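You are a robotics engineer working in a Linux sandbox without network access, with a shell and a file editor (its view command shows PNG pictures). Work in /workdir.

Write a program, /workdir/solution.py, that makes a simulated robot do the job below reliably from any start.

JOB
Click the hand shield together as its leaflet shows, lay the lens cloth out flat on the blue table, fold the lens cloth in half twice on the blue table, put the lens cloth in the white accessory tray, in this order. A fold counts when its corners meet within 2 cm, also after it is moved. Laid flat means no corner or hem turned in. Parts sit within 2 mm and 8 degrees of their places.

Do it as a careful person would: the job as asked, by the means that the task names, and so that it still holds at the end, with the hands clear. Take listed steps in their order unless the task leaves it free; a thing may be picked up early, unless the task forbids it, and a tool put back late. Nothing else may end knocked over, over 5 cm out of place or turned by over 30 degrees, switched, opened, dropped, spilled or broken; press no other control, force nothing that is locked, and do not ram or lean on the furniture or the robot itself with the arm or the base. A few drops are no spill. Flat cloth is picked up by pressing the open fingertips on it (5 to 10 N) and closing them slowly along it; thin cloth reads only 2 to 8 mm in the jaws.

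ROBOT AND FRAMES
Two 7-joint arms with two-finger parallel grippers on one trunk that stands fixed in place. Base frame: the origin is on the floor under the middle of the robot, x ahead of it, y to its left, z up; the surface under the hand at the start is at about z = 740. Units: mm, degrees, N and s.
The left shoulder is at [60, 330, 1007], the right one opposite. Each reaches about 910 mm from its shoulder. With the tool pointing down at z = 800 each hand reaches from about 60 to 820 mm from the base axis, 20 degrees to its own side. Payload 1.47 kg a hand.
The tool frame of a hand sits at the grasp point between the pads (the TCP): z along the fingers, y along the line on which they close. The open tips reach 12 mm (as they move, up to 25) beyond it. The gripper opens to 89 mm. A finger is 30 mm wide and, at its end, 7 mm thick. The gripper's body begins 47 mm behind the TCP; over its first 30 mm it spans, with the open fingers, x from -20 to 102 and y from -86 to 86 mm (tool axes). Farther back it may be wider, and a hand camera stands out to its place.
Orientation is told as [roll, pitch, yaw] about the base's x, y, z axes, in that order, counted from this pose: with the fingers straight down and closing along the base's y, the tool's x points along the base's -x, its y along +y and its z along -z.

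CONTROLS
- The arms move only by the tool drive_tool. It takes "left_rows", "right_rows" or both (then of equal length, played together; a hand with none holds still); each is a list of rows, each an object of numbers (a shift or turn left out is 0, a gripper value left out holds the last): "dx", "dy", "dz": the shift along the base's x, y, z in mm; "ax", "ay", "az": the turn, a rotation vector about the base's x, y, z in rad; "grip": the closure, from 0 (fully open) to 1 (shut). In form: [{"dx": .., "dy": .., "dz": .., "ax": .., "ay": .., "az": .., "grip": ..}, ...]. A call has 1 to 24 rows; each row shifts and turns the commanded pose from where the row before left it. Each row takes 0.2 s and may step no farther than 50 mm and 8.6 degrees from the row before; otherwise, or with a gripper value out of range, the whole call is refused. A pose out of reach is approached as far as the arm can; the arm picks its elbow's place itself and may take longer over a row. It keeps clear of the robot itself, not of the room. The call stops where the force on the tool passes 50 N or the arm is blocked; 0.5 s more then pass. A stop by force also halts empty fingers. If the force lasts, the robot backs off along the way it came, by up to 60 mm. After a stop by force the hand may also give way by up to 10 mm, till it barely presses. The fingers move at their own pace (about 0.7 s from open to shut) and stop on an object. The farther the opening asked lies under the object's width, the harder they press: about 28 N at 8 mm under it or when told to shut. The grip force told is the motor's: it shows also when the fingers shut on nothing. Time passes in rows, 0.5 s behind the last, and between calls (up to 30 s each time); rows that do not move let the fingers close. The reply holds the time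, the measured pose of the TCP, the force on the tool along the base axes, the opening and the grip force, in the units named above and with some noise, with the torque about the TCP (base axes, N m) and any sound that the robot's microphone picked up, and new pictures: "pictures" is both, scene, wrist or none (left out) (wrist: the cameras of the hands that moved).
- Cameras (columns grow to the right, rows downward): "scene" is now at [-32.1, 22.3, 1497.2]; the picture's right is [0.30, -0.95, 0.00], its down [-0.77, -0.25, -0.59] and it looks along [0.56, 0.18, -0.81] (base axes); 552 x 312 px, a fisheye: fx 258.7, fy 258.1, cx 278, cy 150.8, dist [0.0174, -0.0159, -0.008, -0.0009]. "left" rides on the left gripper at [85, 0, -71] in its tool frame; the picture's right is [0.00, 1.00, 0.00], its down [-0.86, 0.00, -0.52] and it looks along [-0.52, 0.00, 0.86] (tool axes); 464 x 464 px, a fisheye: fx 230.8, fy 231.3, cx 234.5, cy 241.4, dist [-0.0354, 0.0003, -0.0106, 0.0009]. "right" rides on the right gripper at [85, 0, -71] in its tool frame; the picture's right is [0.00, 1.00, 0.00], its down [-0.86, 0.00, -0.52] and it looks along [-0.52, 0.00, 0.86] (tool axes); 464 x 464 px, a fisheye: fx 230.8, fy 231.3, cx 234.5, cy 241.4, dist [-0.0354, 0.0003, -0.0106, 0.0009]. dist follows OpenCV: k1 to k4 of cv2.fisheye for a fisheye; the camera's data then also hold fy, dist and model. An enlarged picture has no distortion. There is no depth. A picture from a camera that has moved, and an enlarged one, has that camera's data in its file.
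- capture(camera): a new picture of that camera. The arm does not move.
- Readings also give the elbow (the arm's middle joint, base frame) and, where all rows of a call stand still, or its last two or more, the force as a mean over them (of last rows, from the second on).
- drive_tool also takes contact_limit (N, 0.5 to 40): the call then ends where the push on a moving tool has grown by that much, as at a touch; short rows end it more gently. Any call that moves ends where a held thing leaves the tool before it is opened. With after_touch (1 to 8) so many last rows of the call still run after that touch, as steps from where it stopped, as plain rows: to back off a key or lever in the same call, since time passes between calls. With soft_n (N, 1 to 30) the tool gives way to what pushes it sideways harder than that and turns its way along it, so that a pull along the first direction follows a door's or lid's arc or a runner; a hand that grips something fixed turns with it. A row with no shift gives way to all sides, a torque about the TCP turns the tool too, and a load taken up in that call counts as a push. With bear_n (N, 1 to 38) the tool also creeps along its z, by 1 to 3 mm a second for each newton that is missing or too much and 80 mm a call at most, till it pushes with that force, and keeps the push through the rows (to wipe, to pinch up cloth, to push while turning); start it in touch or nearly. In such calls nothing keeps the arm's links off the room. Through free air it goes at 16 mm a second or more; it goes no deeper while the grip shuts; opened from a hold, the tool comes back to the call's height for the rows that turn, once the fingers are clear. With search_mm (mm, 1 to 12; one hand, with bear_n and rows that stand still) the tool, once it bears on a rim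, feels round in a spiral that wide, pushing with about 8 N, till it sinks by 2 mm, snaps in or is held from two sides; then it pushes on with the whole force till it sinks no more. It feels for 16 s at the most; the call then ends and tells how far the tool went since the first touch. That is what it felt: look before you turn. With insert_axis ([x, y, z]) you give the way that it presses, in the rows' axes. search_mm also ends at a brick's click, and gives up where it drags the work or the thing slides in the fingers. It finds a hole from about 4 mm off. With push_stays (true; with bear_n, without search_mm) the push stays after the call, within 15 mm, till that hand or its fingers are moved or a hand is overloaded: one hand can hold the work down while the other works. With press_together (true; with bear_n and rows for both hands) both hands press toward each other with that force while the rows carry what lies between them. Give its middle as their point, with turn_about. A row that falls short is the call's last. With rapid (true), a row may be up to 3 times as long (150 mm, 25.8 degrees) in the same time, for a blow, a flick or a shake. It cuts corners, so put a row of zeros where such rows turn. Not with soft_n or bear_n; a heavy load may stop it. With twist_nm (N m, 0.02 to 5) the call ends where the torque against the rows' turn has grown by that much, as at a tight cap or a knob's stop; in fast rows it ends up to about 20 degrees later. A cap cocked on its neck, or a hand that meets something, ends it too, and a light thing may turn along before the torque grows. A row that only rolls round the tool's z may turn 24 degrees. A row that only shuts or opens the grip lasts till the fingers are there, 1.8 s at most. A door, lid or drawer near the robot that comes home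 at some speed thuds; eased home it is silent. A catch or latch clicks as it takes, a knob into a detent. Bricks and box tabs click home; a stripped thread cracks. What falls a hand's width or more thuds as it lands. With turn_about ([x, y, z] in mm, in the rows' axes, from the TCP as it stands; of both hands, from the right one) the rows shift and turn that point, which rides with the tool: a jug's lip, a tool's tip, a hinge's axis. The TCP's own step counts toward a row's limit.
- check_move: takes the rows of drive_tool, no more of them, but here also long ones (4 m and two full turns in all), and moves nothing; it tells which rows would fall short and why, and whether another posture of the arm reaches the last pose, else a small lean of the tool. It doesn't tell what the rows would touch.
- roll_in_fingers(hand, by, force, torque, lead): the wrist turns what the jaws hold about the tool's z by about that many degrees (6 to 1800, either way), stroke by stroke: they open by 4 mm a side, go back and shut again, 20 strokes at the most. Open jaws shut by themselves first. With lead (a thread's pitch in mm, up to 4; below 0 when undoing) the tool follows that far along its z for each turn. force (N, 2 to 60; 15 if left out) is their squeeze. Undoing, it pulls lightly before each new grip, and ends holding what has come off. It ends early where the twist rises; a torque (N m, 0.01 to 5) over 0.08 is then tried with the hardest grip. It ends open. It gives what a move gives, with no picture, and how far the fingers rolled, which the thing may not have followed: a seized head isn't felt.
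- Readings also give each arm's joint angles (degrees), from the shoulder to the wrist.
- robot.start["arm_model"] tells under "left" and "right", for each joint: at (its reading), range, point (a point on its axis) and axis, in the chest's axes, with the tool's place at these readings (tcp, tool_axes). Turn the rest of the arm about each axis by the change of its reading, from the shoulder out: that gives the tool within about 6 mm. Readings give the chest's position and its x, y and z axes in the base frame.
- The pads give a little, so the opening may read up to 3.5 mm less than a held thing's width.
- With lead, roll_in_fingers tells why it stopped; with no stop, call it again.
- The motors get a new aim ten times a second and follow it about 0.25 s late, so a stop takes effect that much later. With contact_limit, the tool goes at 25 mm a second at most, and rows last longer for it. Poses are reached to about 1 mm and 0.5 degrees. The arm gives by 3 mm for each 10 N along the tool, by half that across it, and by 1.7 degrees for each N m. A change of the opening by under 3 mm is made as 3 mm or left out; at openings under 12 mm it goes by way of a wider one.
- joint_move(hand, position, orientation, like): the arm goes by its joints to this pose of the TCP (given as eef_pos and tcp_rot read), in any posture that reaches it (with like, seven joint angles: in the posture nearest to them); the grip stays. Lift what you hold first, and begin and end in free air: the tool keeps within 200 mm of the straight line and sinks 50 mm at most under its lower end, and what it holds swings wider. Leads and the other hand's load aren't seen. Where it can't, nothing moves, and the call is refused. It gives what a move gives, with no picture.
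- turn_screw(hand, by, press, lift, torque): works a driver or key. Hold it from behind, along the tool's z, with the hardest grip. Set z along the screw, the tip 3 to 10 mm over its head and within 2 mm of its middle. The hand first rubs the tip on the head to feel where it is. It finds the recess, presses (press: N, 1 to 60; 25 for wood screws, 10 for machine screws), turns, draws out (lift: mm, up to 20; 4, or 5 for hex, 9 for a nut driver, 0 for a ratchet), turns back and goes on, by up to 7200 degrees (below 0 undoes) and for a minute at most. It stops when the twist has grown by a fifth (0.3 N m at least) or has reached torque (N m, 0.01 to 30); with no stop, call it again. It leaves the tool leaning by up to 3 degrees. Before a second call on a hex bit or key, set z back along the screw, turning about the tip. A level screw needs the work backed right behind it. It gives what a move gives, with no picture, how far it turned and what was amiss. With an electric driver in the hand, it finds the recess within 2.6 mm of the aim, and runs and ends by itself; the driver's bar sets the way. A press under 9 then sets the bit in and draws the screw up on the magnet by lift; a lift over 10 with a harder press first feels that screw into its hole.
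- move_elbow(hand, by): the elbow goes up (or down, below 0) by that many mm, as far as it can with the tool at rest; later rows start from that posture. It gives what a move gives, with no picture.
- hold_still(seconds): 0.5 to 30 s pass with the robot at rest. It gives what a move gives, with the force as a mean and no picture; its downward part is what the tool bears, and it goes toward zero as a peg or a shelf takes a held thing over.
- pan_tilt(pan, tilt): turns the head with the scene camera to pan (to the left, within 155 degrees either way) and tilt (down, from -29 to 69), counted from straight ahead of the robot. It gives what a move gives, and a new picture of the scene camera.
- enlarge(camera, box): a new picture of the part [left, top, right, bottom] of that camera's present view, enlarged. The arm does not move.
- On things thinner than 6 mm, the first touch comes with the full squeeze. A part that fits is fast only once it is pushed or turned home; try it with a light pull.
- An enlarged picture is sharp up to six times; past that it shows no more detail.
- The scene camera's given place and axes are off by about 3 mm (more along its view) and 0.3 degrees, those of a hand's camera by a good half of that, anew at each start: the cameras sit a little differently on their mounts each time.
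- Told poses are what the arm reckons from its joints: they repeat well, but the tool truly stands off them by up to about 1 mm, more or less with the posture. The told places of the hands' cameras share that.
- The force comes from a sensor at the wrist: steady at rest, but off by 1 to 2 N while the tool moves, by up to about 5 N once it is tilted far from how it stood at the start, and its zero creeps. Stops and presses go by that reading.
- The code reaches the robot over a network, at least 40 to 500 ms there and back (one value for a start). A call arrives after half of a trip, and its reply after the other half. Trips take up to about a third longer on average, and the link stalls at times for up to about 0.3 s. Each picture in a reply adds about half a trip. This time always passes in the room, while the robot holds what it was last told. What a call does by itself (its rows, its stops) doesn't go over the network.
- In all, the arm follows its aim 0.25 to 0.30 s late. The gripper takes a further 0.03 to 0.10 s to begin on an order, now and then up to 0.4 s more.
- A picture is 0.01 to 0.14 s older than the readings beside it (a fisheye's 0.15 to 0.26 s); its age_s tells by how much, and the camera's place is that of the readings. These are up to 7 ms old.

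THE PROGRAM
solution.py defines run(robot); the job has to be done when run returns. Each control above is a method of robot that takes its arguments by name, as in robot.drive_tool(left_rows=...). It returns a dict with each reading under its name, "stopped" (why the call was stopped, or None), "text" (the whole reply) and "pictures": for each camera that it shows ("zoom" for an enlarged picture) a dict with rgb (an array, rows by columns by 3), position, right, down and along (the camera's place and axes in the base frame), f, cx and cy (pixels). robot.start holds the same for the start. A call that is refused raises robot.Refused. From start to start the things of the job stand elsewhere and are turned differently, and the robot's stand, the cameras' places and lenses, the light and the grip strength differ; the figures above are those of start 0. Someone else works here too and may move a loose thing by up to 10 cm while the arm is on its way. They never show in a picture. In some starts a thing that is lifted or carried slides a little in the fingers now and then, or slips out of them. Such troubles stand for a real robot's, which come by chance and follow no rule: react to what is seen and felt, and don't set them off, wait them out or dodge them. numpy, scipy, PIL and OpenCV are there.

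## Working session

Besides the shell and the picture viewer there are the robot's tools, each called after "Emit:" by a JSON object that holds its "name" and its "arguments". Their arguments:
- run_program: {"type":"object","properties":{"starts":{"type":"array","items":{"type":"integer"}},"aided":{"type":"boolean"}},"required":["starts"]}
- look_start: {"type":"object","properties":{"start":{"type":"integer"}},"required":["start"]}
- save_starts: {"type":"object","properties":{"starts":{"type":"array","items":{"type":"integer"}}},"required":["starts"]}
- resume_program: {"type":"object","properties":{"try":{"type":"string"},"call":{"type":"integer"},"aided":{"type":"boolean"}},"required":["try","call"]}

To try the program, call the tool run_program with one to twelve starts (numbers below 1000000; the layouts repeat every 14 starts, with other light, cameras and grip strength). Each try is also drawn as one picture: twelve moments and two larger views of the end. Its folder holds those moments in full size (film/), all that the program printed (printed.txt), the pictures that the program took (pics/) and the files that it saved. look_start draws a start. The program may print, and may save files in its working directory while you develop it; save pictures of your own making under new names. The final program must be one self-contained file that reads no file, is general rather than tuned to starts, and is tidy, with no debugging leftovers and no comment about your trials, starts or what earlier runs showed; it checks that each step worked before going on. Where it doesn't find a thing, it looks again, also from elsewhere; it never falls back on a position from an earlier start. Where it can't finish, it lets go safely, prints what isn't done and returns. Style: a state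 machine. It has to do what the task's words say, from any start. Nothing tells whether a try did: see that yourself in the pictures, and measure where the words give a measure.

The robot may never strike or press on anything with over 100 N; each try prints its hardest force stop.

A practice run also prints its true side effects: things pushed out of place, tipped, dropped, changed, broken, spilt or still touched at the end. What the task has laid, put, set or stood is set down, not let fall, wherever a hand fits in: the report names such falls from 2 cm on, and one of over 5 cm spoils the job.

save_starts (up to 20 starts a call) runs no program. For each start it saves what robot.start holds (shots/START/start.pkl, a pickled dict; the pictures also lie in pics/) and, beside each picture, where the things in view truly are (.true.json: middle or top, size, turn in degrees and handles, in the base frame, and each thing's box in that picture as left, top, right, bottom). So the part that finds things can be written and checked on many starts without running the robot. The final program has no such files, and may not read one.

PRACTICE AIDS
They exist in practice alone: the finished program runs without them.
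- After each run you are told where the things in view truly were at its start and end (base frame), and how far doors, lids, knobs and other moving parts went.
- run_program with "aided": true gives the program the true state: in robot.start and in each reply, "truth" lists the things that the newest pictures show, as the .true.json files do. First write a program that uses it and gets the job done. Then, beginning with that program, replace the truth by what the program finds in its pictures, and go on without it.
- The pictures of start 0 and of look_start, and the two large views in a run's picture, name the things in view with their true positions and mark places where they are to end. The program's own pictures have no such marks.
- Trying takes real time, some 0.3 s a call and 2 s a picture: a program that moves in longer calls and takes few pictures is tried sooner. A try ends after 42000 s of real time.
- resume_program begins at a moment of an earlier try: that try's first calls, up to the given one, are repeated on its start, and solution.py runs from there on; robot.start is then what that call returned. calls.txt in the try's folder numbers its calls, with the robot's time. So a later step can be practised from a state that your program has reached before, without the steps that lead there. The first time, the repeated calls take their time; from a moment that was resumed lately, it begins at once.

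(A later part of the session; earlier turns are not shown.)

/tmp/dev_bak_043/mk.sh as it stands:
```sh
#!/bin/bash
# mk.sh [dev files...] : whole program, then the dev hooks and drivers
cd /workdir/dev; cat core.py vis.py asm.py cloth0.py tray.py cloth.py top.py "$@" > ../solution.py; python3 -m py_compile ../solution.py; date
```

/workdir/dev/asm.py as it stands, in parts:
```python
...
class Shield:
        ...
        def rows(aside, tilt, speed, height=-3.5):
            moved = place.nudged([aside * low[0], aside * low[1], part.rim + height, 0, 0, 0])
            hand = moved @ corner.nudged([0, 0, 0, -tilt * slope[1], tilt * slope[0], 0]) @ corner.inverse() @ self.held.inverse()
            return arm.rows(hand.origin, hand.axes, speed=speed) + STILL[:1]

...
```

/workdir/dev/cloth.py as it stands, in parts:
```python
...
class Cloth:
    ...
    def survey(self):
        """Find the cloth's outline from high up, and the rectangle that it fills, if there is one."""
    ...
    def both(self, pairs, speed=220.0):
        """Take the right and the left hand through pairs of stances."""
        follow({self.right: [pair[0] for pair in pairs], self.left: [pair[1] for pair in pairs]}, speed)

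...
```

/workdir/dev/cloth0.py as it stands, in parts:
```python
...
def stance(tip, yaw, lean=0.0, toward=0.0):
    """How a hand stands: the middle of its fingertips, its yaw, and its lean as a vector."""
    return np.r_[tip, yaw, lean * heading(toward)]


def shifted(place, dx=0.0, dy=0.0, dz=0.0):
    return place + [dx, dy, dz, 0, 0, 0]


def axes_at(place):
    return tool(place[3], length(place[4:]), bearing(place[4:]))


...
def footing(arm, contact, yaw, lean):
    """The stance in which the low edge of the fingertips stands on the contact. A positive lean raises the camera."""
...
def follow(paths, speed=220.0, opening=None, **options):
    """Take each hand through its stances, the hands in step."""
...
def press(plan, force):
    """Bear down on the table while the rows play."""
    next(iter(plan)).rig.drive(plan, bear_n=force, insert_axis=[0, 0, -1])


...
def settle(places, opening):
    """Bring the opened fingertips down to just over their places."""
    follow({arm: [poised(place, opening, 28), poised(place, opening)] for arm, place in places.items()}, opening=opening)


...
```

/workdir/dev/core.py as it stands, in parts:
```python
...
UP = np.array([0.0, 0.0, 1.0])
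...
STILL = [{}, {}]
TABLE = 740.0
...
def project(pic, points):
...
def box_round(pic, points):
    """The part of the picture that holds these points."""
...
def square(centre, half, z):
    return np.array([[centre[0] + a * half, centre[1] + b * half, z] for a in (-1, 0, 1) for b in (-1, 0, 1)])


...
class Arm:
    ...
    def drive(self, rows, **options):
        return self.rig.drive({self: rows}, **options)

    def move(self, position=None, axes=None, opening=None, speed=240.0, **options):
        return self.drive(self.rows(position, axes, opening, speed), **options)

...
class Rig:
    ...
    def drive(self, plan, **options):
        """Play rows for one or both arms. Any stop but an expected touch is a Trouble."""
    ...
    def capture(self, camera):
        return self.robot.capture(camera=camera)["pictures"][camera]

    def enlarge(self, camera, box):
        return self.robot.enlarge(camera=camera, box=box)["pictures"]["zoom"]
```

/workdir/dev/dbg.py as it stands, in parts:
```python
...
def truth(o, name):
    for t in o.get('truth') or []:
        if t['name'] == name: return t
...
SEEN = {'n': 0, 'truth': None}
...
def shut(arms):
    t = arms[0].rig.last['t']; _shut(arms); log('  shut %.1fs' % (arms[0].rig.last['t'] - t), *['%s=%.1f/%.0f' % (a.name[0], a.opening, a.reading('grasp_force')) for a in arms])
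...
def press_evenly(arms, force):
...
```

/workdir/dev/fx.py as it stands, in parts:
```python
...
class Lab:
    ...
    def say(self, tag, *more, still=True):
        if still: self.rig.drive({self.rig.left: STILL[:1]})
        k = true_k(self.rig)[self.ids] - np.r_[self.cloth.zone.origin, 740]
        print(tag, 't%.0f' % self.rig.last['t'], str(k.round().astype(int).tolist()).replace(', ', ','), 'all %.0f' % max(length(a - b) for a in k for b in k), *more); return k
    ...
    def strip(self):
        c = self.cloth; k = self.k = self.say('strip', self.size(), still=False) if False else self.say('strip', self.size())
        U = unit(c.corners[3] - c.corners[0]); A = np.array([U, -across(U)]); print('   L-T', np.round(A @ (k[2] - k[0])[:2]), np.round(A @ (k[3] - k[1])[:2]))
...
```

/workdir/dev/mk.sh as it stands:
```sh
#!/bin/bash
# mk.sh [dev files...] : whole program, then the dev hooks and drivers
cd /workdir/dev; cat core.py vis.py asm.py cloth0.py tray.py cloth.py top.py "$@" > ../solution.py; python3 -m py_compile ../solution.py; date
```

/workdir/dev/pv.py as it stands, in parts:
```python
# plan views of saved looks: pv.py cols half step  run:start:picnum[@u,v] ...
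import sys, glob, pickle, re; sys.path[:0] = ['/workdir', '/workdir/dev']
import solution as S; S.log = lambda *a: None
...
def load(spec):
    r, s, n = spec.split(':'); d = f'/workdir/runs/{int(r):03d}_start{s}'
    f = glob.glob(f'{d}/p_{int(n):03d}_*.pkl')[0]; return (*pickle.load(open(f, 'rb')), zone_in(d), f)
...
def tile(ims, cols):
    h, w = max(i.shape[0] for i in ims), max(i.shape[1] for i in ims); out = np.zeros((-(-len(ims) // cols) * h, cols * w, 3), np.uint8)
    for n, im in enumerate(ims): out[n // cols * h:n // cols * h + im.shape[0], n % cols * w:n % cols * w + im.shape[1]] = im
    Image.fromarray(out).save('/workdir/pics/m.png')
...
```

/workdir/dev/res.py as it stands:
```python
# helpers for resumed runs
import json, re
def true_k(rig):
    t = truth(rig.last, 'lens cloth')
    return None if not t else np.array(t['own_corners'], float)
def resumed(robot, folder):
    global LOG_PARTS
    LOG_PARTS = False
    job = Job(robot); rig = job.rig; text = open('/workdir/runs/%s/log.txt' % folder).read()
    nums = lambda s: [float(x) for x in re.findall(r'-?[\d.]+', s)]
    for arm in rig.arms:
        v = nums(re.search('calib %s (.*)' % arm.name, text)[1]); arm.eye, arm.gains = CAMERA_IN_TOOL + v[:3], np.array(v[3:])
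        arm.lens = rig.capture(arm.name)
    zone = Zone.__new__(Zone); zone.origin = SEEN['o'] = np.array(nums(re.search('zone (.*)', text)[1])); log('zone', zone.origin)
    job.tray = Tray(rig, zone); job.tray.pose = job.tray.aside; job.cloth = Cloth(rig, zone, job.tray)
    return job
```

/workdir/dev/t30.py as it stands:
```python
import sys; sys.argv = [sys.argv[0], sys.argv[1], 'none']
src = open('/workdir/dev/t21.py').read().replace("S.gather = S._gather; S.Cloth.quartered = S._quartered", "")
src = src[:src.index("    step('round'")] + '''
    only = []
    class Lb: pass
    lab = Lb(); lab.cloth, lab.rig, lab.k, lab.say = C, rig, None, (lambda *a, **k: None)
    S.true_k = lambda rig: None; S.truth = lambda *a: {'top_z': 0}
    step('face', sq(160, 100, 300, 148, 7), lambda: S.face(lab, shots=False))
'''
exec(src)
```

Emit:
{"name": "resume_program", "arguments": {"try": "048_start148", "call": 146, "aided": true}}

```text
start 148: the program ran to its end; ended at 298 s after 39 calls; force stops 0; side effects: hs tray was pushed out of place; picture: runs/061_start148/film.png
truly, at the start (base frame, mm): clear cover glass middle [690.0, -138.0, 759.0], turned -90.0 degrees; dark green filter glass middle [610.0, -138.0, 759.0], turned -90.0 degrees; clear cover glass middle [530.0, -138.0, 759.0], turned -90.0 degrees; yellow glass retainer middle [448.0, -138.0, 756.0], turned -90.0 degrees; black shield grip middle [434.0, 55.0, 771.0], turned 0.0 degrees; lens cloth middle [574.0, 271.0, 760.0], its own corners [[549.0, 383.0, 741.0], [624.0, 298.0, 742.0], [525.0, 169.0, 755.0], [575.0, 186.0, 791.0]], 21% lying open; blue table top [720.0, 340.0, 740.0], turned -90.0 degrees; white accessory tray top [552.0, 615.0, 744.0], turned -71.0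 degrees; short kitting board middle [570.0, -20.0, 749.0], turned -90.0 degrees; hand shield middle [604.0, 58.0, 766.0], turned -90.0 degrees
truly, at the end (base frame, mm): clear cover glass middle [690.0, -138.0, 759.0], turned -90.0 degrees; dark green filter glass middle [610.0, -138.0, 759.0], turned -90.0 degrees; clear cover glass middle [530.0, -138.0, 759.0], turned -90.0 degrees; yellow glass retainer middle [448.0, -138.0, 756.0], turned -90.0 degrees; black shield grip middle [434.0, 55.0, 771.0], turned 0.0 degrees; lens cloth middle [470.0, 222.0, 754.0], its own corners [[398.0, 257.0, 741.0], [406.0, 292.0, 741.0], [356.0, 241.0, 741.0], [451.0, 214.0, 742.0]], 24% lying open; blue table top [720.0, 340.0, 740.0], turned -90.0 degrees; white accessory tray top [501.0, 685.0, 744.0], turned -90.0 degrees; hand shield middle [604.0, 58.0, 766.0], turned -90.0 degrees; short kitting board middle [570.0, -20.0, 749.0], turned -90.0 degrees; white accessory tray middle [501.0, 685.0, 755.0], turned -90.0 degrees; shield leaflet middle [873.0, 232.0, 873.0], turned -88.0 degrees
strip t252 [[6,178,1],[297,196,18],[1,175,1],[294,206,1]] all 297 [300. 148.   6.] [10.  3.  3.]
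   L-T [-5. -2.] [-2. 10.]
down w 40.0/0 89.2/3 T in 1 -0  L in 1 -0 v [0 1 0 0] F [-1.2 -1.3  7.6] top 18.0 t262.2
arch w 2.2/4 61.0/3 T in 17 12  L in 17 12 v [-2  2 -2  2] F [-0.2 -0.7  9.6] top 23.0 t270.5
before w 1.5/28 45.9/0 T in 17 17  L in 17 18 v [-6  1 -5  1] F [-3.3  0.5 -0.8] top 30.0 t275.8
at w 1.5/28 45.9/0 T in 17 17  L in 17 18 v [-6  1 -5  1] F [-3.2  0.7 -0.5] top 30.0 t277.7
in w 1.5/28 45.9/0 T in 17 17  L in 17 18 v [-6  1 -5  1] F [-2.7  0.7 -1. ] top 30.0 t280.1
near w 1.5/28 8.1/0 T in 17 17  L in 17 18 v [-6  1 -5  1] F [-3.2  0.3 -0.5] top 30.0 t282.6
shut w 1.5/28 0.0/22 T in 17 17  L in 17 18 v [-6  1 -5  1] F [-3.4  0.3 -0.6] top 31.0 t284.8
hung w 1.5/28 0.0/22 T in -94 351  L in -104 281 v [ -76 -112 -119 -140] F [-2.9  0.2 -1. ] top 166.0 t288.2
laid t293 [[37,115,1],[29,84,1],[-12,66,1],[78,41,1]] all 93 1.5 0.0 [-3.   0.5 -0.7]
left off t296 [[37,115,1],[29,84,1],[-12,66,1],[78,41,1]] all 93
packet t298 [[34,120,1],[26,85,1],[-16,69,1],[79,42,2]] all 99 top 46.0
```

```bash
cd /workdir; ls runs/061_start148/*.pkl; python3 dev/pv.py 3 125 0.5 061:148:2@raw 061:148:3@raw 061:148:4@raw 061:148:5@raw 061:148:6@raw 061:148:7@raw
```

```text
runs/061_start148/p_001_survey.pkl
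runs/061_start148/p_002_shot.pkl
runs/061_start148/p_003_shot.pkl
runs/061_start148/p_004_shot.pkl
runs/061_start148/p_005_shot.pkl
runs/061_start148/p_006_shot.pkl
runs/061_start148/p_007_shot.pkl
runs/061_start148/p_008_face.pkl
runs/061_start148/p_009_face.pkl
```

View /workdir/pics/m.png

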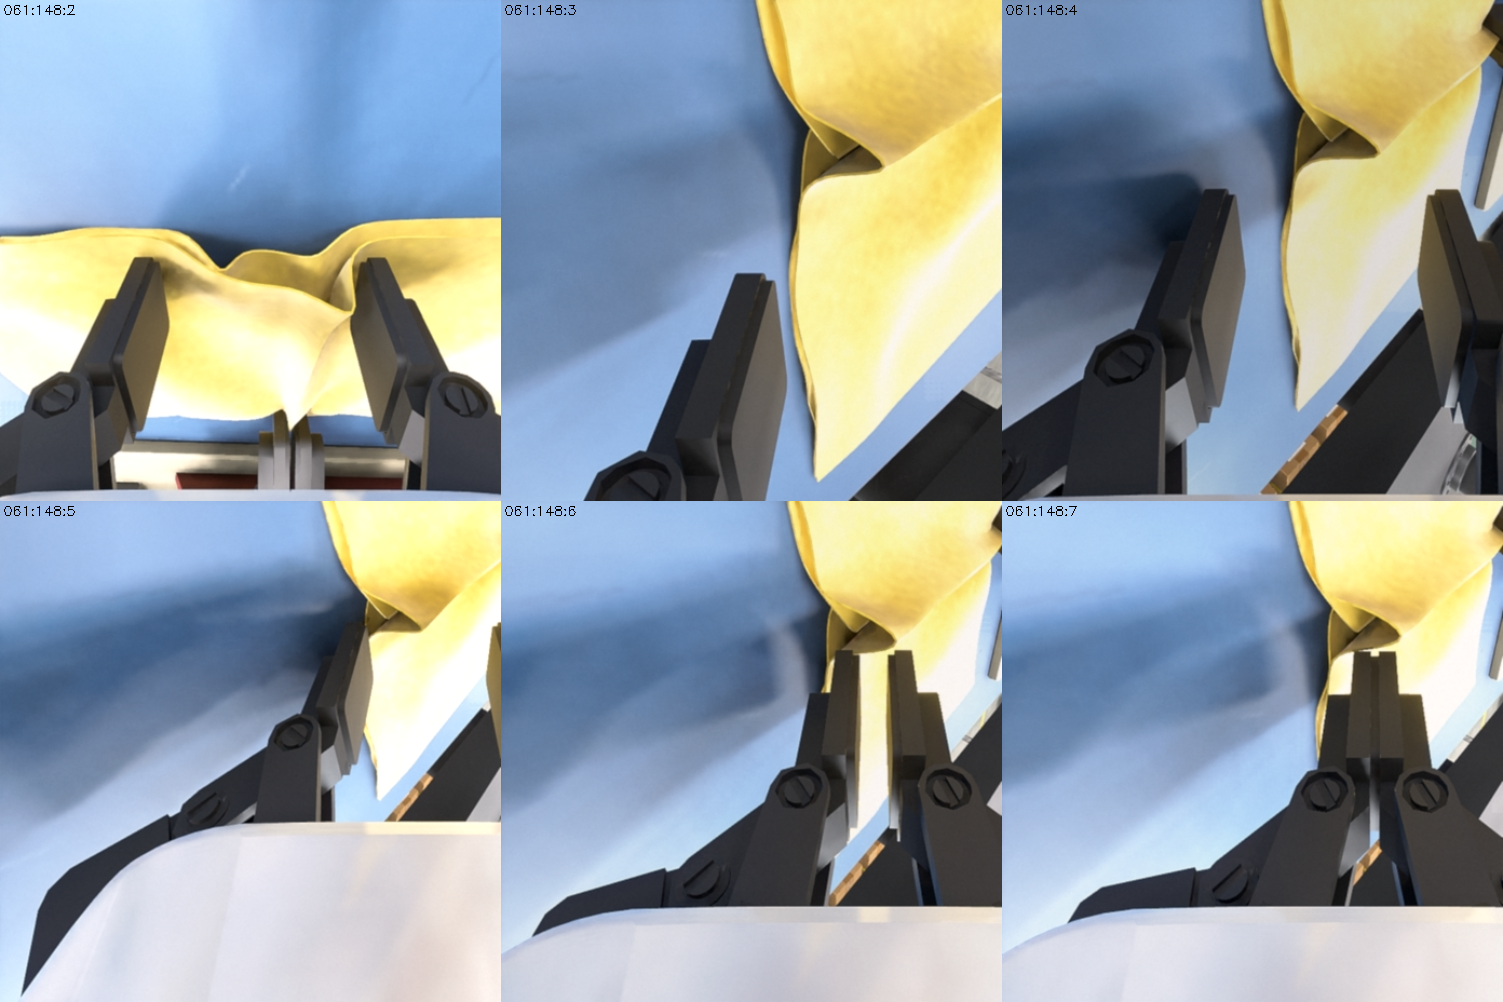

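```bash
cd /workdir; cat > dev/v60.py <<'EOF'
import sys; sys.path[:0]=['/workdir/dev']
from pv import *
ims=[]
for n in (2,4,5):
    pic,pos,axes,op,T,o,f=load('061:148:%d'%n); im=pic['rgb'].copy(); sc=600/im.shape[0]; im=cv2.resize(im,None,fx=sc,fy=sc)
    tip=pos+23*axes[:,2]; print(n,'tip',tip-np.r_[o,740],op,axes.round(2).tolist())
    for sy in (-1,1):
        for sx in (-15,15):
            p=tip+sx*axes[:,0]+sy*op/2*axes[:,1]; print('   ',(p-np.r_[o,740]).round(1)); q=(project(pic,p)*sc).astype(int).ravel(); cv2.circle(im,tuple(map(int,q)),3,(255,0,0),-1)
    for u in range(90,200,10):
        for v in (170,180,190,200):
            q=(project(pic,np.r_[o+[u,v],740])*sc).astype(int).ravel(); cv2.circle(im,tuple(map(int,q)),2,(0,0,0) if v!=190 else (0,160,0),-1)
            if v==200 and u%20==0: cv2.putText(im,str(u),tuple(map(int,q)),0,0.4,(0,0,0),1)
    ims.append(im)
tile(ims,3)
EOF
python3 dev/v60.py
```

```text
2 tip [140.6 165.5   2.2] 61.0 [[-0.09, 1.0, 0.02], [0.97, 0.09, -0.21], [-0.21, -0.0, -0.98]]
    [111.5 148.2   5.3]
    [108.9 177.4  -0.9]
    [172.3 153.7   5.3]
    [169.6 182.9  -0.9]
4 tip [134.5 191.8  25.3] 45.9 [[1.0, 0.06, 0.08], [0.09, -0.61, -0.78], [0.0, 0.79, -0.62]]
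    [118.2 204.5   7.2]
    [148.1 207.3   7.3]
    [120.9 176.3  43.3]
    [150.7 179.1  43.4]
5 tip [136.8 166.8  25.3] 45.9 [[1.0, 0.06, 0.08], [0.09, -0.61, -0.78], [0.0, 0.79, -0.62]]
    [120.5 179.5   7.2]
    [150.4 182.3   7.3]
    [123.2 151.3  43.3]
    [153.  154.1  43.4]
```

View /workdir/pics/m.png

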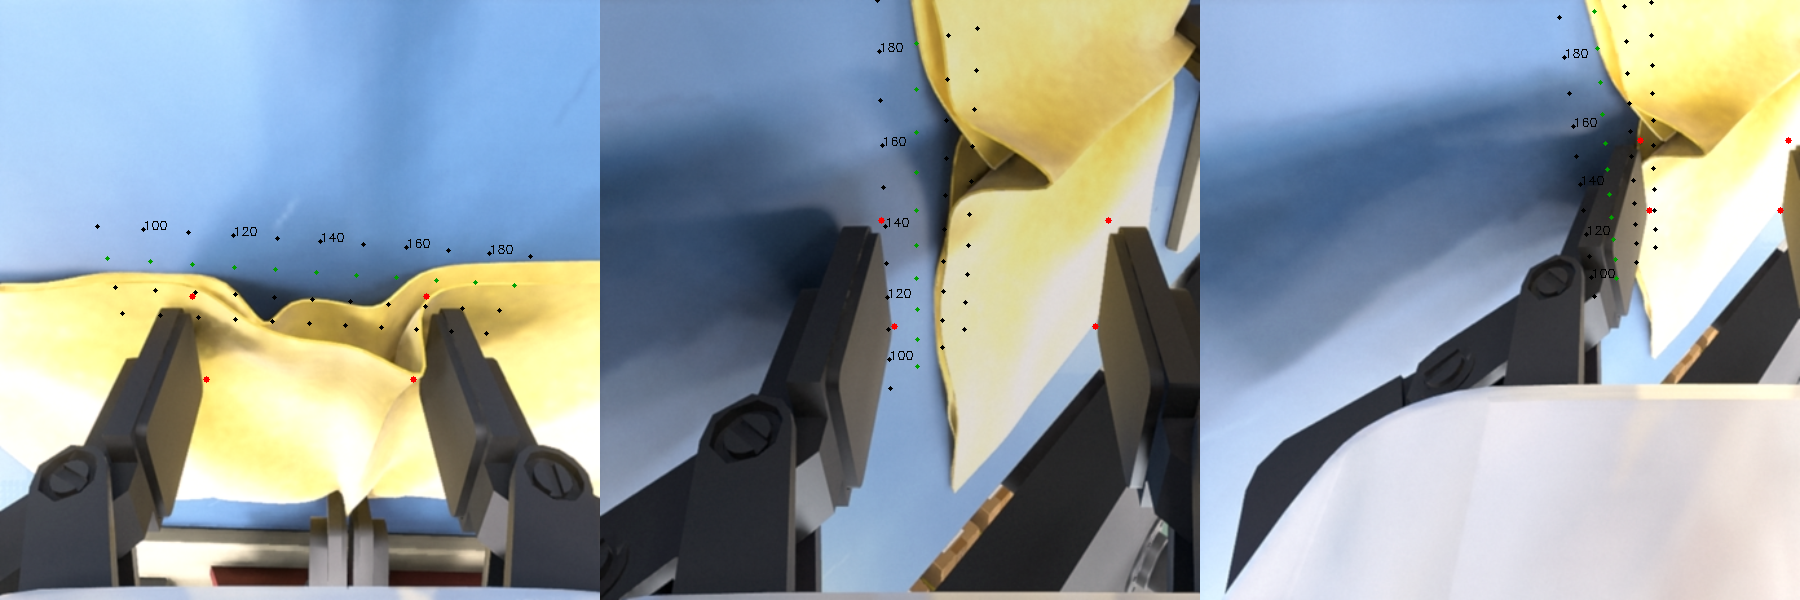

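```bash
cd /workdir
cd dev; cat > e31.py <<'EOF'
def scene(lab, point, half=90, h=60):
    rig = lab.rig; pic = SEEN.get('scene') or rig.capture('scene'); SEEN['scene'] = pic
    rig.enlarge('scene', box_round(pic, np.r_[square(point, half, TABLE), square(point, half, TABLE + h)]))
def overhang(lab, hem=-40, force=8, shots=True):
    cloth, rig = lab.cloth, lab.rig; R, L = rig.right, rig.left; zone = cloth.zone; c = cloth.corners
    near = (c[0] + c[1]) / 2; shift = zone(hem, 0)[0] - near[0]
    place = footing(L, np.array([zone(-4, 0)[0] - shift, near[1]]), 180, 12)
    follow({L: [shifted(place, dz=90)]}, opening=76); settle({L: place}, 76); press_evenly([L], force)
    press({L: L.rows(L.aim + [shift, 0, 0], speed=60) + [{}]}, force); L.move(L.aim + 70 * UP); lab.say('overhang')
def faces(lab, lean=45, w=66, depth=22, u=-28, h=0, yawR=360, shots=True):
    cloth, rig = lab.cloth, lab.rig; R, L = rig.right, rig.left; zone = cloth.zone; c = cloth.corners
    x = zone(u, 0)[0]
    pr, pl = stance([x, c[0][1] + depth, TABLE + h], yawR, lean, 90), stance([x, c[1][1] - depth, TABLE + h], 180, lean, 270)
    back = lambda p, d: shifted(p, *(-d * axes_at(p)[:, 2]))
    follow({R: [shifted(back(pr, 90), dz=50), back(pr, 60)], L: [shifted(back(pl, 90), dz=30), back(pl, 60)]}, opening=w)
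    def look():
        if shots:
            L.drive(STILL[:1])
            for arm, p in ((L, pl), (R, pr)): arm.look(np.r_[square(p[:2], 50, TABLE - 20), square(p[:2], 40, TABLE + 30)])
    look()
    follow({R: [pr], L: [pl]}, 60); lab.say('at', R.force, L.force); look()
    shut([R, L]); lab.say('shut', R.opening, L.opening); look()
    return pr, pl
def slay(lab, pr, pl, shots=True, far=215, high=150):
    cloth, rig = lab.cloth, lab.rig; R, L = rig.right, rig.left; zone = cloth.zone
    dv = zone(0, 62)[1] - pr[1]
    def pair(u, h, s=dv): return [np.r_[zone(u, 0)[0], p[1] + s, TABLE + h, p[3:]] for p in (pr, pl)]
    cloth.both([pair(-28, 30, 0), pair(10, 170), pair(10, 295), pair(-50, 300)], 200); lab.say('hung', R.opening, L.opening)
    cloth.both([pair(-50, 140), pair(10, 110), pair(far - 60, high - 20), pair(far, high)], 150); k = lab.say('dragged')
    if shots: scene(lab, zone(90, 120), 120, 100); L.look(); R.look()
    if k is None: e = 15
    else: e = k[[1, 3], 0].mean()
    F = e + 147
    cloth.both([pair(F + 25, 125), pair(F - 30, 122), pair(F - 85, 92), pair(F - 120, 48), pair(e + 14, 14)], 130); lab.say('laid', R.force, L.force)
    if shots: scene(lab, zone(90, 120), 120, 60); L.look(); R.look()
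    rig.drive({arm: arm.rows(arm.aim + 6 * UP, opening=18) + [{}] + arm.rows(arm.aim + [0, s * 45, 8], speed=80) + arm.rows(arm.aim + 60 * UP) for arm, s in ((R, -1), (L, 1))})
    lab.say('packet', 'top', truth(rig.last, 'lens cloth')['top_z'] - 740)
    if shots: scene(lab, zone(90, 120), 120, 60); L.look(np.r_[square(cloth.zone(90, 120), 90, TABLE)])
def fold2(lab, shots=True, **k):
    overhang(lab, shots=shots); pr, pl = faces(lab, shots=shots, **k); slay(lab, pr, pl, shots=shots)
def run(robot):
    lab = Lab(robot, '044_start148', [1, 0, 2, 3]); lab.cloth.survey(); lab.strip(); fold2(lab)
EOF
sed -e 's/S.face(lab, shots=False)/S.fold2(lab, shots=False, yawR=int(YAW))/' -e 's/^import sys; sys.argv/import sys; YAW = sys.argv[2]; sys.argv/' t30.py > t31.py; ./mk.sh dbg.py res.py fx.py e31.py; cd /tmp; python3 /workdir/dev/t31.py 0,7 360 2>&1 | grep -v '^  t[0-9]\?[0-9] l .* lean [05] ' | cut -c1-200; sed -n 1,60p /workdir/dev/t21.py
```

```text
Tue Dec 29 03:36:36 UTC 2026
==== layout 0
  t1 r [ 141 -367  240] lean 0 margin 30 J[   7    0   69 -144] gap (305, 5, 5, '[ 141 -367  265]')
  joint_move right [ 330. -480. 1020.]
  t5 r [  10 -802  255] lean 0 margin 42 J[  0   0  75 -29] gap (377, 1, 1, '[  10 -802  280]')
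-- face
  t26 l [61 82 93] lean 11 margin 15 J[ 10  14  29 -25] gap (374, 1, 1, '[  10 -802  280]')
  t27 l [62 82 -1] lean 11 margin 13 J[  3  26   4 -35] gap (399, 1, 1, '[  10 -802  280]')
  t31 l [11 82 73] lean 11 margin 4 J[  8  16  29 -28] gap (364, 1, 1, '[  10 -802  280]')
  t37 l [-28 197  94] lean 44 margin 7 J[ -4  22  82 -70] r [-28 -34 114] lean 45 margin -16 J[   8   84   10 -191] gap (116, 0, 5, '[-28 -51 131]')
  t38 l [-28 176  42] lean 44 margin 47 J[ -2  24  73 -72] r [-28 -12  42] lean 45 margin -33 J[   8  100    9 -208] gap (127, 0, 5, '[-28 -41  96]')
  t40 l [-28 133   0] lean 44 margin 40 J[  0  29  63 -74] r [-28  30   0] lean 45 margin -32 J[   3  100   10 -205] gap (92, 6, 6, '[-28  12  18]')
  t41 l [-28 133   0] lean 44 margin 40 J[  0  29  63 -74] r [-28  30   0] lean 45 margin -30 J[   2  100   11 -204] gap (92, 6, 6, '[-28  12  18]')
  t44 l [-50 165 300] lean 44 margin 40 J[ -3  21 112 -58] r [-50  62 300] lean 45 margin -23 J[ -10   37   28 -134] gap (59, 0, 5, '[-50  44 318]')
  t48 l [215 165 150] lean 44 margin 46 J[  4  32  88 -45] r [215  62 150] lean 51 margin 8 J[   2   52   30 -166] gap (50, 0, 5, '[-50  44 211]')
  t51 l [ 29 165  14] lean 44 margin 53 J[ -1  30  69 -70] r [29 62 14] lean 45 margin -6 J[  10   69   10 -181] gap (92, 6, 6, '[ 77  44 110]')
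  t53 l [ 29 210  88] lean 44 margin 53 J[ -2  25  82 -66] r [29 17 88] lean 45 margin -19 J[   3   74   15 -182] gap (92, 6, 6, '[29 44 38]')
==== layout 7
  t6 r [ -40 -603  255] lean 0 margin 40 J[ -5  -2  75 -26] gap (165, 5, 5, '[  60 -296  321]')
-- face
  t26 l [61 82 93] lean 11 margin 27 J[18  0 27 21] gap (418, 1, 1, '[ -40 -602  280]')
  t27 l [62 82 -1] lean 11 margin 26 J[  9 -29   8  44] gap (429, 1, 1, '[ -40 -602  280]')
  t32 l [11 82 73] lean 11 margin 16 J[ 3 -8 23 30] gap (437, 1, 1, '[ -40 -602  280]')
  t37 l [-28 197  94] lean 44 margin 14 J[-13  40  66 -55] r [-28 -34 114] lean 44 margin -35 J[   0   89   27 -210] gap (220, 6, 6, '[-28 -51 131]')
  t38 l [-28 176  42] lean 44 margin 26 J[ -7  48  59 -63] r [-28 -12  42] lean 44 margin -52 J[   0  106   27 -227] gap (177, 6, 6, '[-28 -30  60]')
  t40 l [-28 133   0] lean 44 margin 25 J[  0  61  51 -69] r [-28  30   0] lean 44 margin -58 J[   0  114   26 -233] gap (92, 6, 6, '[-28  12  18]')
  t41 l [-28 133   0] lean 44 margin 25 J[  0  61  51 -69] r [-28  30   0] lean 44 margin -58 J[   0  114   26 -233] gap (92, 6, 6, '[-28  12  18]')
  t44 l [-50 165 300] lean 44 margin 24 J[ -4  36  97 -31] r [-50  62 300] lean 44 margin -52 J[   1   47   30 -157] gap (92, 6, 6, '[  0  36 153]')
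  t48 l [215 165 150] lean 44 margin 24 J[  2  44  72 -35] r [215  62 150] lean 44 margin -27 J[  -6   60   45 -184] gap (92, 6, 6, '[ 10  44 128]')
  t52 l [ 29 165  14] lean 44 margin 36 J[  0  54  55 -63] r [29 62 14] lean 44 margin -46 J[   5   99   24 -221] gap (92, 6, 6, '[ 77  44 110]')
  t54 l [ 29 210  88] lean 44 margin 36 J[ -3  43  67 -55] r [29 17 88] lean 44 margin -47 J[   0   88   28 -210] gap (92, 6, 6, '[29 44 38]')
import sys, pickle; sys.path.insert(0,'/workdir'); sys.path.insert(0,'/workdir/dev')
import fake; from fake import *
S.gather = S._gather; S.Cloth.quartered = S._quartered
POLY = {}
def _plan(self, pic, centre, half, z, step=1.0):
    self.pic, self.z, self.step = pic, z, step; half = np.broadcast_to(half, 2); self.origin = np.asarray(centre[:2], float) - half
    i, j = np.mgrid[:int(2 * half[0] / step) + 1, :int(2 * half[1] / step) + 1]
    self.x, self.y = self.origin[0] + i * step, self.origin[1] + j * step; self.seen = np.ones(i.shape, bool)
    self.rgb = np.zeros(i.shape + (3,), np.uint8); self.rgb[:] = (90, 140, 210)
    cv2.fillPoly(self.rgb, [np.round(self.cell(np.array(POLY['p'], float) + POLY['o'])).astype(np.int32)], (230, 200, 60)); self.rgb += np.random.randint(0, 3, self.rgb.shape).astype(np.uint8)
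S.Plan.__init__ = _plan
S.hem_near = lambda pic, p, w: p
S.Tray.find = lambda self: S.look_over(self.arm, self.pose.origin[:2] + [0, -40], 330)
def sq(u, v, d, w, a): return [np.array([u, v]) + i * d / 2 * heading(a) + j * w / 2 * heading(a + 90) for i, j in ((-1, -1), (-1, 1), (1, 1), (1, -1))]
only = sys.argv[2:]
for k in map(int, sys.argv[1].split(',')):
    f = Fake(k); f.grip = 2.0; f.o = np.r_[ZONES[k], 740]; rig = S.Rig(f); rig.note(f.reply()); rig.left.sync(); rig.right.sync()
    z = S.Zone.__new__(S.Zone); z.origin = POLY['o'] = S.SEEN['o'] = np.array(ZONES[k], float); T = S.Tray(rig, z); C = S.Cloth(rig, z, T)
    print('==== layout', k); rig.right.park()
    def step(name, poly, fn):
        if only and name not in only: return
        print('--', name)
        if poly is not None: POLY['p'] = poly; f.quiet = True; C.survey(); f.quiet = False
        fn()
    T.pose = level(z(265, 400), 740, -20); f.quiet = bool(only); T.slide_to(T.aside); f.quiet = False
    step('round', sq(140, 130, 90, 180, 10), lambda: (C.trail(False, None), POLY.update(p=[(25, 45), (150, 40), (260, 100), (130, 120)]), rig.left.move(rig.left.aim + [130, 100, 90]), C.take_tail(),
         POLY.update(p=[(300, 25), (300, 280), (60, 160)]), C.take_next_corner(), C.spread()))
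    for comb in (False,):
        step('lay', sq(170, 160, 250, 280, -8), lambda: C.lay_back(comb))
    step('slide', sq(115, 180, 226, 290, 5), lambda: (print(C.spread_out, C.overhangs, C.placed), C.slide()))
    step('turn', sq(165, 175, 290, 265, 0), C.turn_round)
    step('fold1', sq(168, 182, 293, 293, 3), lambda: (print(C.flat, C.placed), C.fold_once()))
    def tidy(t): C.open_corner(t)
    step('tidy', sq(123, 95, 150, 152, 0), lambda: tidy(False))
    def intray(): POLY['p'] = sq(130, 512, 150, 152, 0); C.corners = np.array(POLY['p']) + POLY['o']; tidy(True)
    step('intray', None, intray)
    POLY['bare'] = [0, 6]; step('fold2', sq(160, 100, 300, 148, 7), lambda: (print(C.halved), C.fold_again()))
    step('stow', sq(123, 95, 150, 152, 0), lambda: (C.stow(), T.slide_to(level(z(265, 460), 740, 20))))
```

```bash
cd /tmp; python3 /workdir/dev/t31.py 0,1,7 180 2>&1 | grep -v '^  t[0-9]\?[0-9] l .* lean [05] ' | cut -c1-200; cat /workdir/dev/fake.py
```

```text
==== layout 0
  t1 r [ 141 -367  240] lean 0 margin 30 J[   7    0   69 -144] gap (305, 5, 5, '[ 141 -367  265]')
  joint_move right [ 330. -480. 1020.]
  t5 r [  10 -802  255] lean 0 margin 42 J[  0   0  75 -29] gap (377, 1, 1, '[  10 -802  280]')
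-- face
  t26 l [61 82 93] lean 11 margin 15 J[ 10  14  29 -25] gap (374, 1, 1, '[  10 -802  280]')
  t27 l [62 82 -1] lean 11 margin 13 J[  3  26   4 -35] gap (399, 1, 1, '[  10 -802  280]')
  t31 l [11 82 73] lean 11 margin 4 J[  8  16  29 -28] gap (364, 1, 1, '[  10 -802  280]')
  t36 l [-28 176  42] lean 44 margin 7 J[ -3  25  73 -72] r [-28 -12  42] lean 44 margin 26 J[ 18  98   5 -30] gap (141, 0, 3, '[-28 -30  60]')
  t38 l [-28 133   0] lean 44 margin 40 J[  0  29  63 -74] r [-28  30   0] lean 44 margin 67 J[  7  98   8 -26] gap (92, 6, 6, '[-28  12  18]')
  t39 l [-28 133   0] lean 44 margin 40 J[  0  29  63 -74] r [-28  30   0] lean 44 margin 67 J[  5  99   9 -25] gap (92, 6, 6, '[-28  12  18]')
  t42 l [-50 165 300] lean 44 margin 40 J[ -3  21 112 -58] r [-50  62 300] lean 44 margin 60 J[-10  36  28  45] gap (92, 6, 6, '[  0  36 153]')
  t46 l [215 165 150] lean 44 margin 46 J[  4  32  88 -45] r [215  62 150] lean 51 margin 31 J[ 2 52 30 13] gap (83, 0, 3, '[-50  44 158]')
  t49 l [ 29 165  14] lean 44 margin 53 J[ -1  30  69 -70] r [29 62 14] lean 45 margin 31 J[10 69 10 -1] gap (92, 6, 6, '[ 77  44 110]')
  t51 l [ 29 210  88] lean 44 margin 53 J[ -2  25  82 -66] r [29 17 88] lean 45 margin 58 J[ 3 74 15 -2] gap (92, 6, 6, '[29 44 38]')
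==== layout 1
  t6 r [ -40 -652  255] lean 0 margin 39 J[ -4  -2  75 -26] gap (329, 5, 5, '[  64 -333  286]')
  joint_move left [566. 532. 991.]
  t11 l [199 360 226] lean 6 margin 77 J[  1   2  62 -23] gap (499, 0, 1, '[ -40 -652  280]')
  t22 l [ 64 472 226] lean 6 margin 62 J[ -4   4  61 -43] gap (471, 1, 1, '[ -40 -652  280]')
-- face
  t26 l [61 82 93] lean 12 margin 24 J[16  3 26 10] gap (413, 1, 1, '[ -40 -652  280]')
  t27 l [62 82 -1] lean 12 margin 22 J[  9 -23   6  31] gap (427, 1, 1, '[ -40 -652  280]')
  t31 l [11 82 73] lean 12 margin 13 J[ 1 -6 23 19] gap (438, 1, 1, '[ -40 -652  280]')
  t35 l [-28 176  42] lean 45 margin 13 J[-12  42  63 -65] r [-28 -12  42] lean 44 margin 26 J[ 11 105  20 -45] gap (177, 6, 6, '[-28 -30  60]')
  t37 l [-28 133   0] lean 45 margin 28 J[ -1  52  54 -70] r [-28  30   0] lean 44 margin 56 J[  4 112  21 -49] gap (92, 6, 6, '[-28  12  18]')
  t39 l [-28 133   0] lean 45 margin 28 J[ -1  52  54 -70] r [-28  30   0] lean 44 margin 62 J[  3 112  22 -48] gap (92, 6, 6, '[-28  12  18]')
  t41 l [-50 165 300] lean 45 margin 27 J[ -4  32 101 -38] r [-50  62 300] lean 44 margin 62 J[ 0 45 28 26] gap (92, 6, 6, '[  1  36 153]')
  t46 l [215 165 150] lean 45 margin 29 J[  3  41  76 -37] r [215  62 150] lean 44 margin 51 J[-5 58 44  2] gap (92, 6, 6, '[ 10  44 128]')
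  t49 l [ 29 165  14] lean 45 margin 41 J[  0  47  59 -64] r [29 62 14] lean 44 margin 55 J[  6  94  20 -34] gap (92, 6, 6, '[ 77  44 110]')
  t51 l [ 29 210  88] lean 45 margin 40 J[ -2  38  71 -58] r [29 17 88] lean 44 margin 63 J[  0  86  25 -25] gap (92, 6, 6, '[29 44 38]')
==== layout 7
  t6 r [ -40 -603  255] lean 0 margin 40 J[ -5  -2  75 -26] gap (165, 5, 5, '[  60 -296  321]')
-- face
  t26 l [61 82 93] lean 11 margin 27 J[18  0 27 21] gap (418, 1, 1, '[ -40 -602  280]')
  t27 l [62 82 -1] lean 11 margin 26 J[  9 -29   8  44] gap (429, 1, 1, '[ -40 -602  280]')
  t32 l [11 82 73] lean 11 margin 16 J[ 3 -8 23 30] gap (437, 1, 1, '[ -40 -602  280]')
  t36 l [-28 176  42] lean 44 margin 14 J[-16  48  59 -63] r [-28 -12  42] lean 44 margin 24 J[ 10 105  24 -49] gap (177, 6, 6, '[-28 -30  60]')
  t38 l [-28 133   0] lean 44 margin 25 J[ -2  61  51 -69] r [-28  30   0] lean 44 margin 48 J[  4 114  24 -54] gap (92, 6, 6, '[-28  12  18]')
  t39 l [-28 133   0] lean 44 margin 25 J[ -1  61  51 -69] r [-28  30   0] lean 44 margin 56 J[  3 114  25 -54] gap (92, 6, 6, '[-28  12  18]')
  t42 l [-50 165 300] lean 44 margin 24 J[ -5  36  97 -31] r [-50  62 300] lean 44 margin 54 J[ 1 48 30 22] gap (92, 6, 6, '[  0  36 153]')
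  t46 l [215 165 150] lean 44 margin 24 J[  2  44  72 -35] r [215  62 150] lean 44 margin 51 J[-6 60 45 -4] gap (92, 6, 6, '[ 10  44 128]')
  t49 l [ 29 165  14] lean 44 margin 36 J[  0  54  55 -63] r [29 62 14] lean 44 margin 65 J[  5  99  24 -41] gap (92, 6, 6, '[ 77  44 110]')
  t51 l [ 29 210  88] lean 44 margin 36 J[ -3  43  67 -55] r [29 17 88] lean 44 margin 56 J[  0  88  28 -30] gap (92, 6, 6, '[29 44 38]')
import sys, pickle; sys.path.insert(0,'/workdir'); sys.path.insert(0,'/workdir/dev')
import numpy as np, solution as S, clear
from core import *
S.log = lambda *a: None; S.peek = lambda *a, **k: None; S.ct = S.peek; S.Arm.look = S.peek; S.Rig.note = S._note
class Fake:
    """Kinematic stand-in: reports reach, joint margins and clearance between the arms."""
    class Refused(Exception): pass
    def __init__(self, k, grip=4.2):
        self.start = pickle.load(open(f'/workdir/shots/{k}/start.pkl', 'rb')); self.s = dict(self.start); self.grip = grip
        self.m = {h: Kinematics(self.start['arm_model'][h], np.array(self.start['chest position']), self.start['chest axes']) for h in ('left', 'right')}
        self.J = {h: np.radians(self.start[h + '_joint angles']) for h in self.m}; self.pose = {h: self.m[h].forward(self.J[h])[:2] for h in self.m}; self.t = 0; self.quiet = False
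    def reply(self):
        for h in self.m:
            self.s[h + '_eef_pos'] = list(self.pose[h][0]); self.s[h + '_tcp_rot'] = angles_of(self.pose[h][1]); self.s[h + '_joint angles'] = list(np.degrees(self.J[h]))
        return dict(self.s, stopped=None, text='')
    def joint_move(self, hand, position, orientation, like=None):
        R = Rotation.from_euler('xyz', orientation, degrees=True).as_matrix() @ DOWN
        self.pose[hand] = np.array(position), R; self.J[hand] = self.m[hand].posture(*self.pose[hand]); self.t += 3
        print('  joint_move', hand, np.round(position)); return self.reply()
    def drive_tool(self, left_rows=None, right_rows=None, **o):
        rows = {h: r for h, r in (('left', left_rows), ('right', right_rows)) if r}; worst = {h: 999 for h in rows}; g = (999,); low = {h: 999 for h in rows}
        for i in range(len(next(iter(rows.values())))):
            self.t += .2
            for h, r in rows.items():
                r = r[i]; d = np.array([r.get(k, 0) for k in ('dx', 'dy', 'dz', 'ax', 'ay', 'az')], float)
                assert length(d[:3]) <= 50 and length(d[3:]) <= .1501, d
                P, R = self.pose[h]; self.pose[h] = P + d[:3], Rotation.from_rotvec(d[3:]).as_matrix() @ R
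                if 'grip' in r: self.s[h + '_grasp_force'] = 28; self.s[h + '_grip_width'] = max(self.grip, 88.8 * (1 - r['grip']))
                seed = self.J[h].copy(); seed[2] *= .7; j = self.m[h].solve(*self.pose[h], seed)
                if j is None: worst[h] = -999
                else: self.J[h] = j; worst[h] = min(worst[h], self.m[h].margin(j))
            g = min(g, clear.gap(self.m['left'], self.J['left'], self.m['right'], self.J['right']) + (str(np.round(self.pose['right'][0] - self.o).astype(int)),))
        if 'bear_n' in o:
            for h in rows:
                P, R = self.pose[h]; self.pose[h] = P - UP * (P[2] + 25 * R[2, 2] - 13 * abs(R[2, 0]) - 740), R
        self.t += .7
        if not self.quiet and 'bear_n' not in o: print('  t%.0f' % self.t, ' '.join('%s %s lean %d margin %d J%s' % (h[0], np.round(self.pose[h][0] + 25 * self.pose[h][1][:, 2] - self.o).astype(int), np.degrees(np.arccos(min(1, -self.pose[h][1][2, 2]))), worst[h], np.degrees(self.J[h])[[2, 4, 5, 6]].astype(int)) for h in rows), 'gap', g)
        return self.reply()
ZONES = {0: (320, 322.5), 1: (370, 172.5), 7: (370, 122.5)}
def make_old(k):
    f = Fake(k); f.o = np.r_[ZONES[k], 740]; rig = S.Rig(f); rig.note(f.reply()); rig.left.sync(); rig.right.sync()
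    return f, rig, S.Cloth(rig, S.Zone(ZONES[k]))
```

```bash
cd /workdir/dev; sed -i 's/yawR=360/yawR=180/' e31.py; ./mk.sh dbg.py res.py fx.py e31.py
```

```text
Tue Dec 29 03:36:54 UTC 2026
```

Emit:
{"name": "resume_program", "arguments": {"try": "048_start148", "call": 146, "aided": true}}

```text
start 148: the program crashed; ended at 262 s after 12 calls; force stops 0; side effects: hs tray was pushed out of place; picture: runs/062_start148/film.png
truly, at the start (base frame, mm): clear cover glass middle [690.0, -138.0, 759.0], turned -90.0 degrees; dark green filter glass middle [610.0, -138.0, 759.0], turned -90.0 degrees; clear cover glass middle [530.0, -138.0, 759.0], turned -90.0 degrees; yellow glass retainer middle [448.0, -138.0, 756.0], turned -90.0 degrees; black shield grip middle [434.0, 55.0, 771.0], turned 0.0 degrees; lens cloth middle [574.0, 271.0, 760.0], its own corners [[549.0, 383.0, 741.0], [624.0, 298.0, 742.0], [525.0, 169.0, 755.0], [575.0, 186.0, 791.0]], 21% lying open; blue table top [720.0, 340.0, 740.0], turned -90.0 degrees; white accessory tray top [552.0, 615.0, 744.0], turned -71.0 degrees; short kitting board middle [570.0, -20.0, 749.0], turned -90.0 degrees; hand shield middle [604.0, 58.0, 766.0], turned -90.0 degrees
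truly, at the end (base frame, mm): clear cover glass middle [690.0, -138.0, 759.0], turned -90.0 degrees; dark green filter glass middle [610.0, -138.0, 759.0], turned -90.0 degrees; clear cover glass middle [530.0, -138.0, 759.0], turned -90.0 degrees; yellow glass retainer middle [448.0, -138.0, 756.0], turned -90.0 degrees; black shield grip middle [434.0, 55.0, 771.0], turned 0.0 degrees; lens cloth middle [483.0, 294.0, 741.0], its own corners [[625.0, 370.0, 758.0], [336.0, 350.0, 731.0], [344.0, 347.0, 715.0], [621.0, 379.0, 741.0]], 50% lying open; blue table top [720.0, 340.0, 740.0], turned -90.0 degrees; white accessory tray top [501.0, 685.0, 744.0], turned -90.0 degrees; hand shield middle [604.0, 58.0, 766.0], turned -90.0 degrees; short kitting board middle [570.0, -20.0, 749.0], turned -90.0 degrees; white accessory tray middle [501.0, 685.0, 755.0], turned -90.0 degrees
strip t252 [[6,178,1],[297,196,18],[1,175,1],[294,206,1]] all 297 [300. 148.   6.] [10.  3.  3.]
   L-T [-5. -2.] [-2. 10.]
Traceback (most recent call last):
  File "solution.py", line 2316, in run
    lab = Lab(robot, '044_start148', [1, 0, 2, 3]); lab.cloth.survey(); lab.strip(); fold2(lab)
                                                                                     ~~~~~^^^^^
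  File "solution.py", line 2314, in fold2
    overhang(lab, shots=shots); pr, pl = faces(lab, shots=shots, **k); slay(lab, pr, pl, shots=shots)
    ~~~~~~~~^^^^^^^^^^^^^^^^^^
  File "solution.py", line 2283, in overhang
    press({L: L.rows(L.aim + [shift, 0, 0], speed=60) + [{}]}, force); L.move(L.aim + 70 * UP); lab.say('overhang')
                                                                       ~~~~~~^^^^^^^^^^^^^^^^^
  File "solution.py", line 319, in move
    return self.drive(self.rows(position, axes, opening, speed), **options)
           ~~~~~~~~~~^^^^^^^^^^^^^^^^^^^^^^^^^^^^^^^^^^^^^^^^^^^^^^^^^^^^^^
  File "solution.py", line 316, in drive
    return self.rig.drive({self: rows}, **options)
           ~~~~~~~~~~~~~~^^^^^^^^^^^^^^^^^^^^^^^^^
  File "solution.py", line 405, in drive
    raise (Slip if "left the tool" in reply["stopped"] else Trouble)(reply["stopped"])
<run_path>.Slip: stopped in row 2 (left hand): the held thing left the tool; the commanded pose is now the measured one
```

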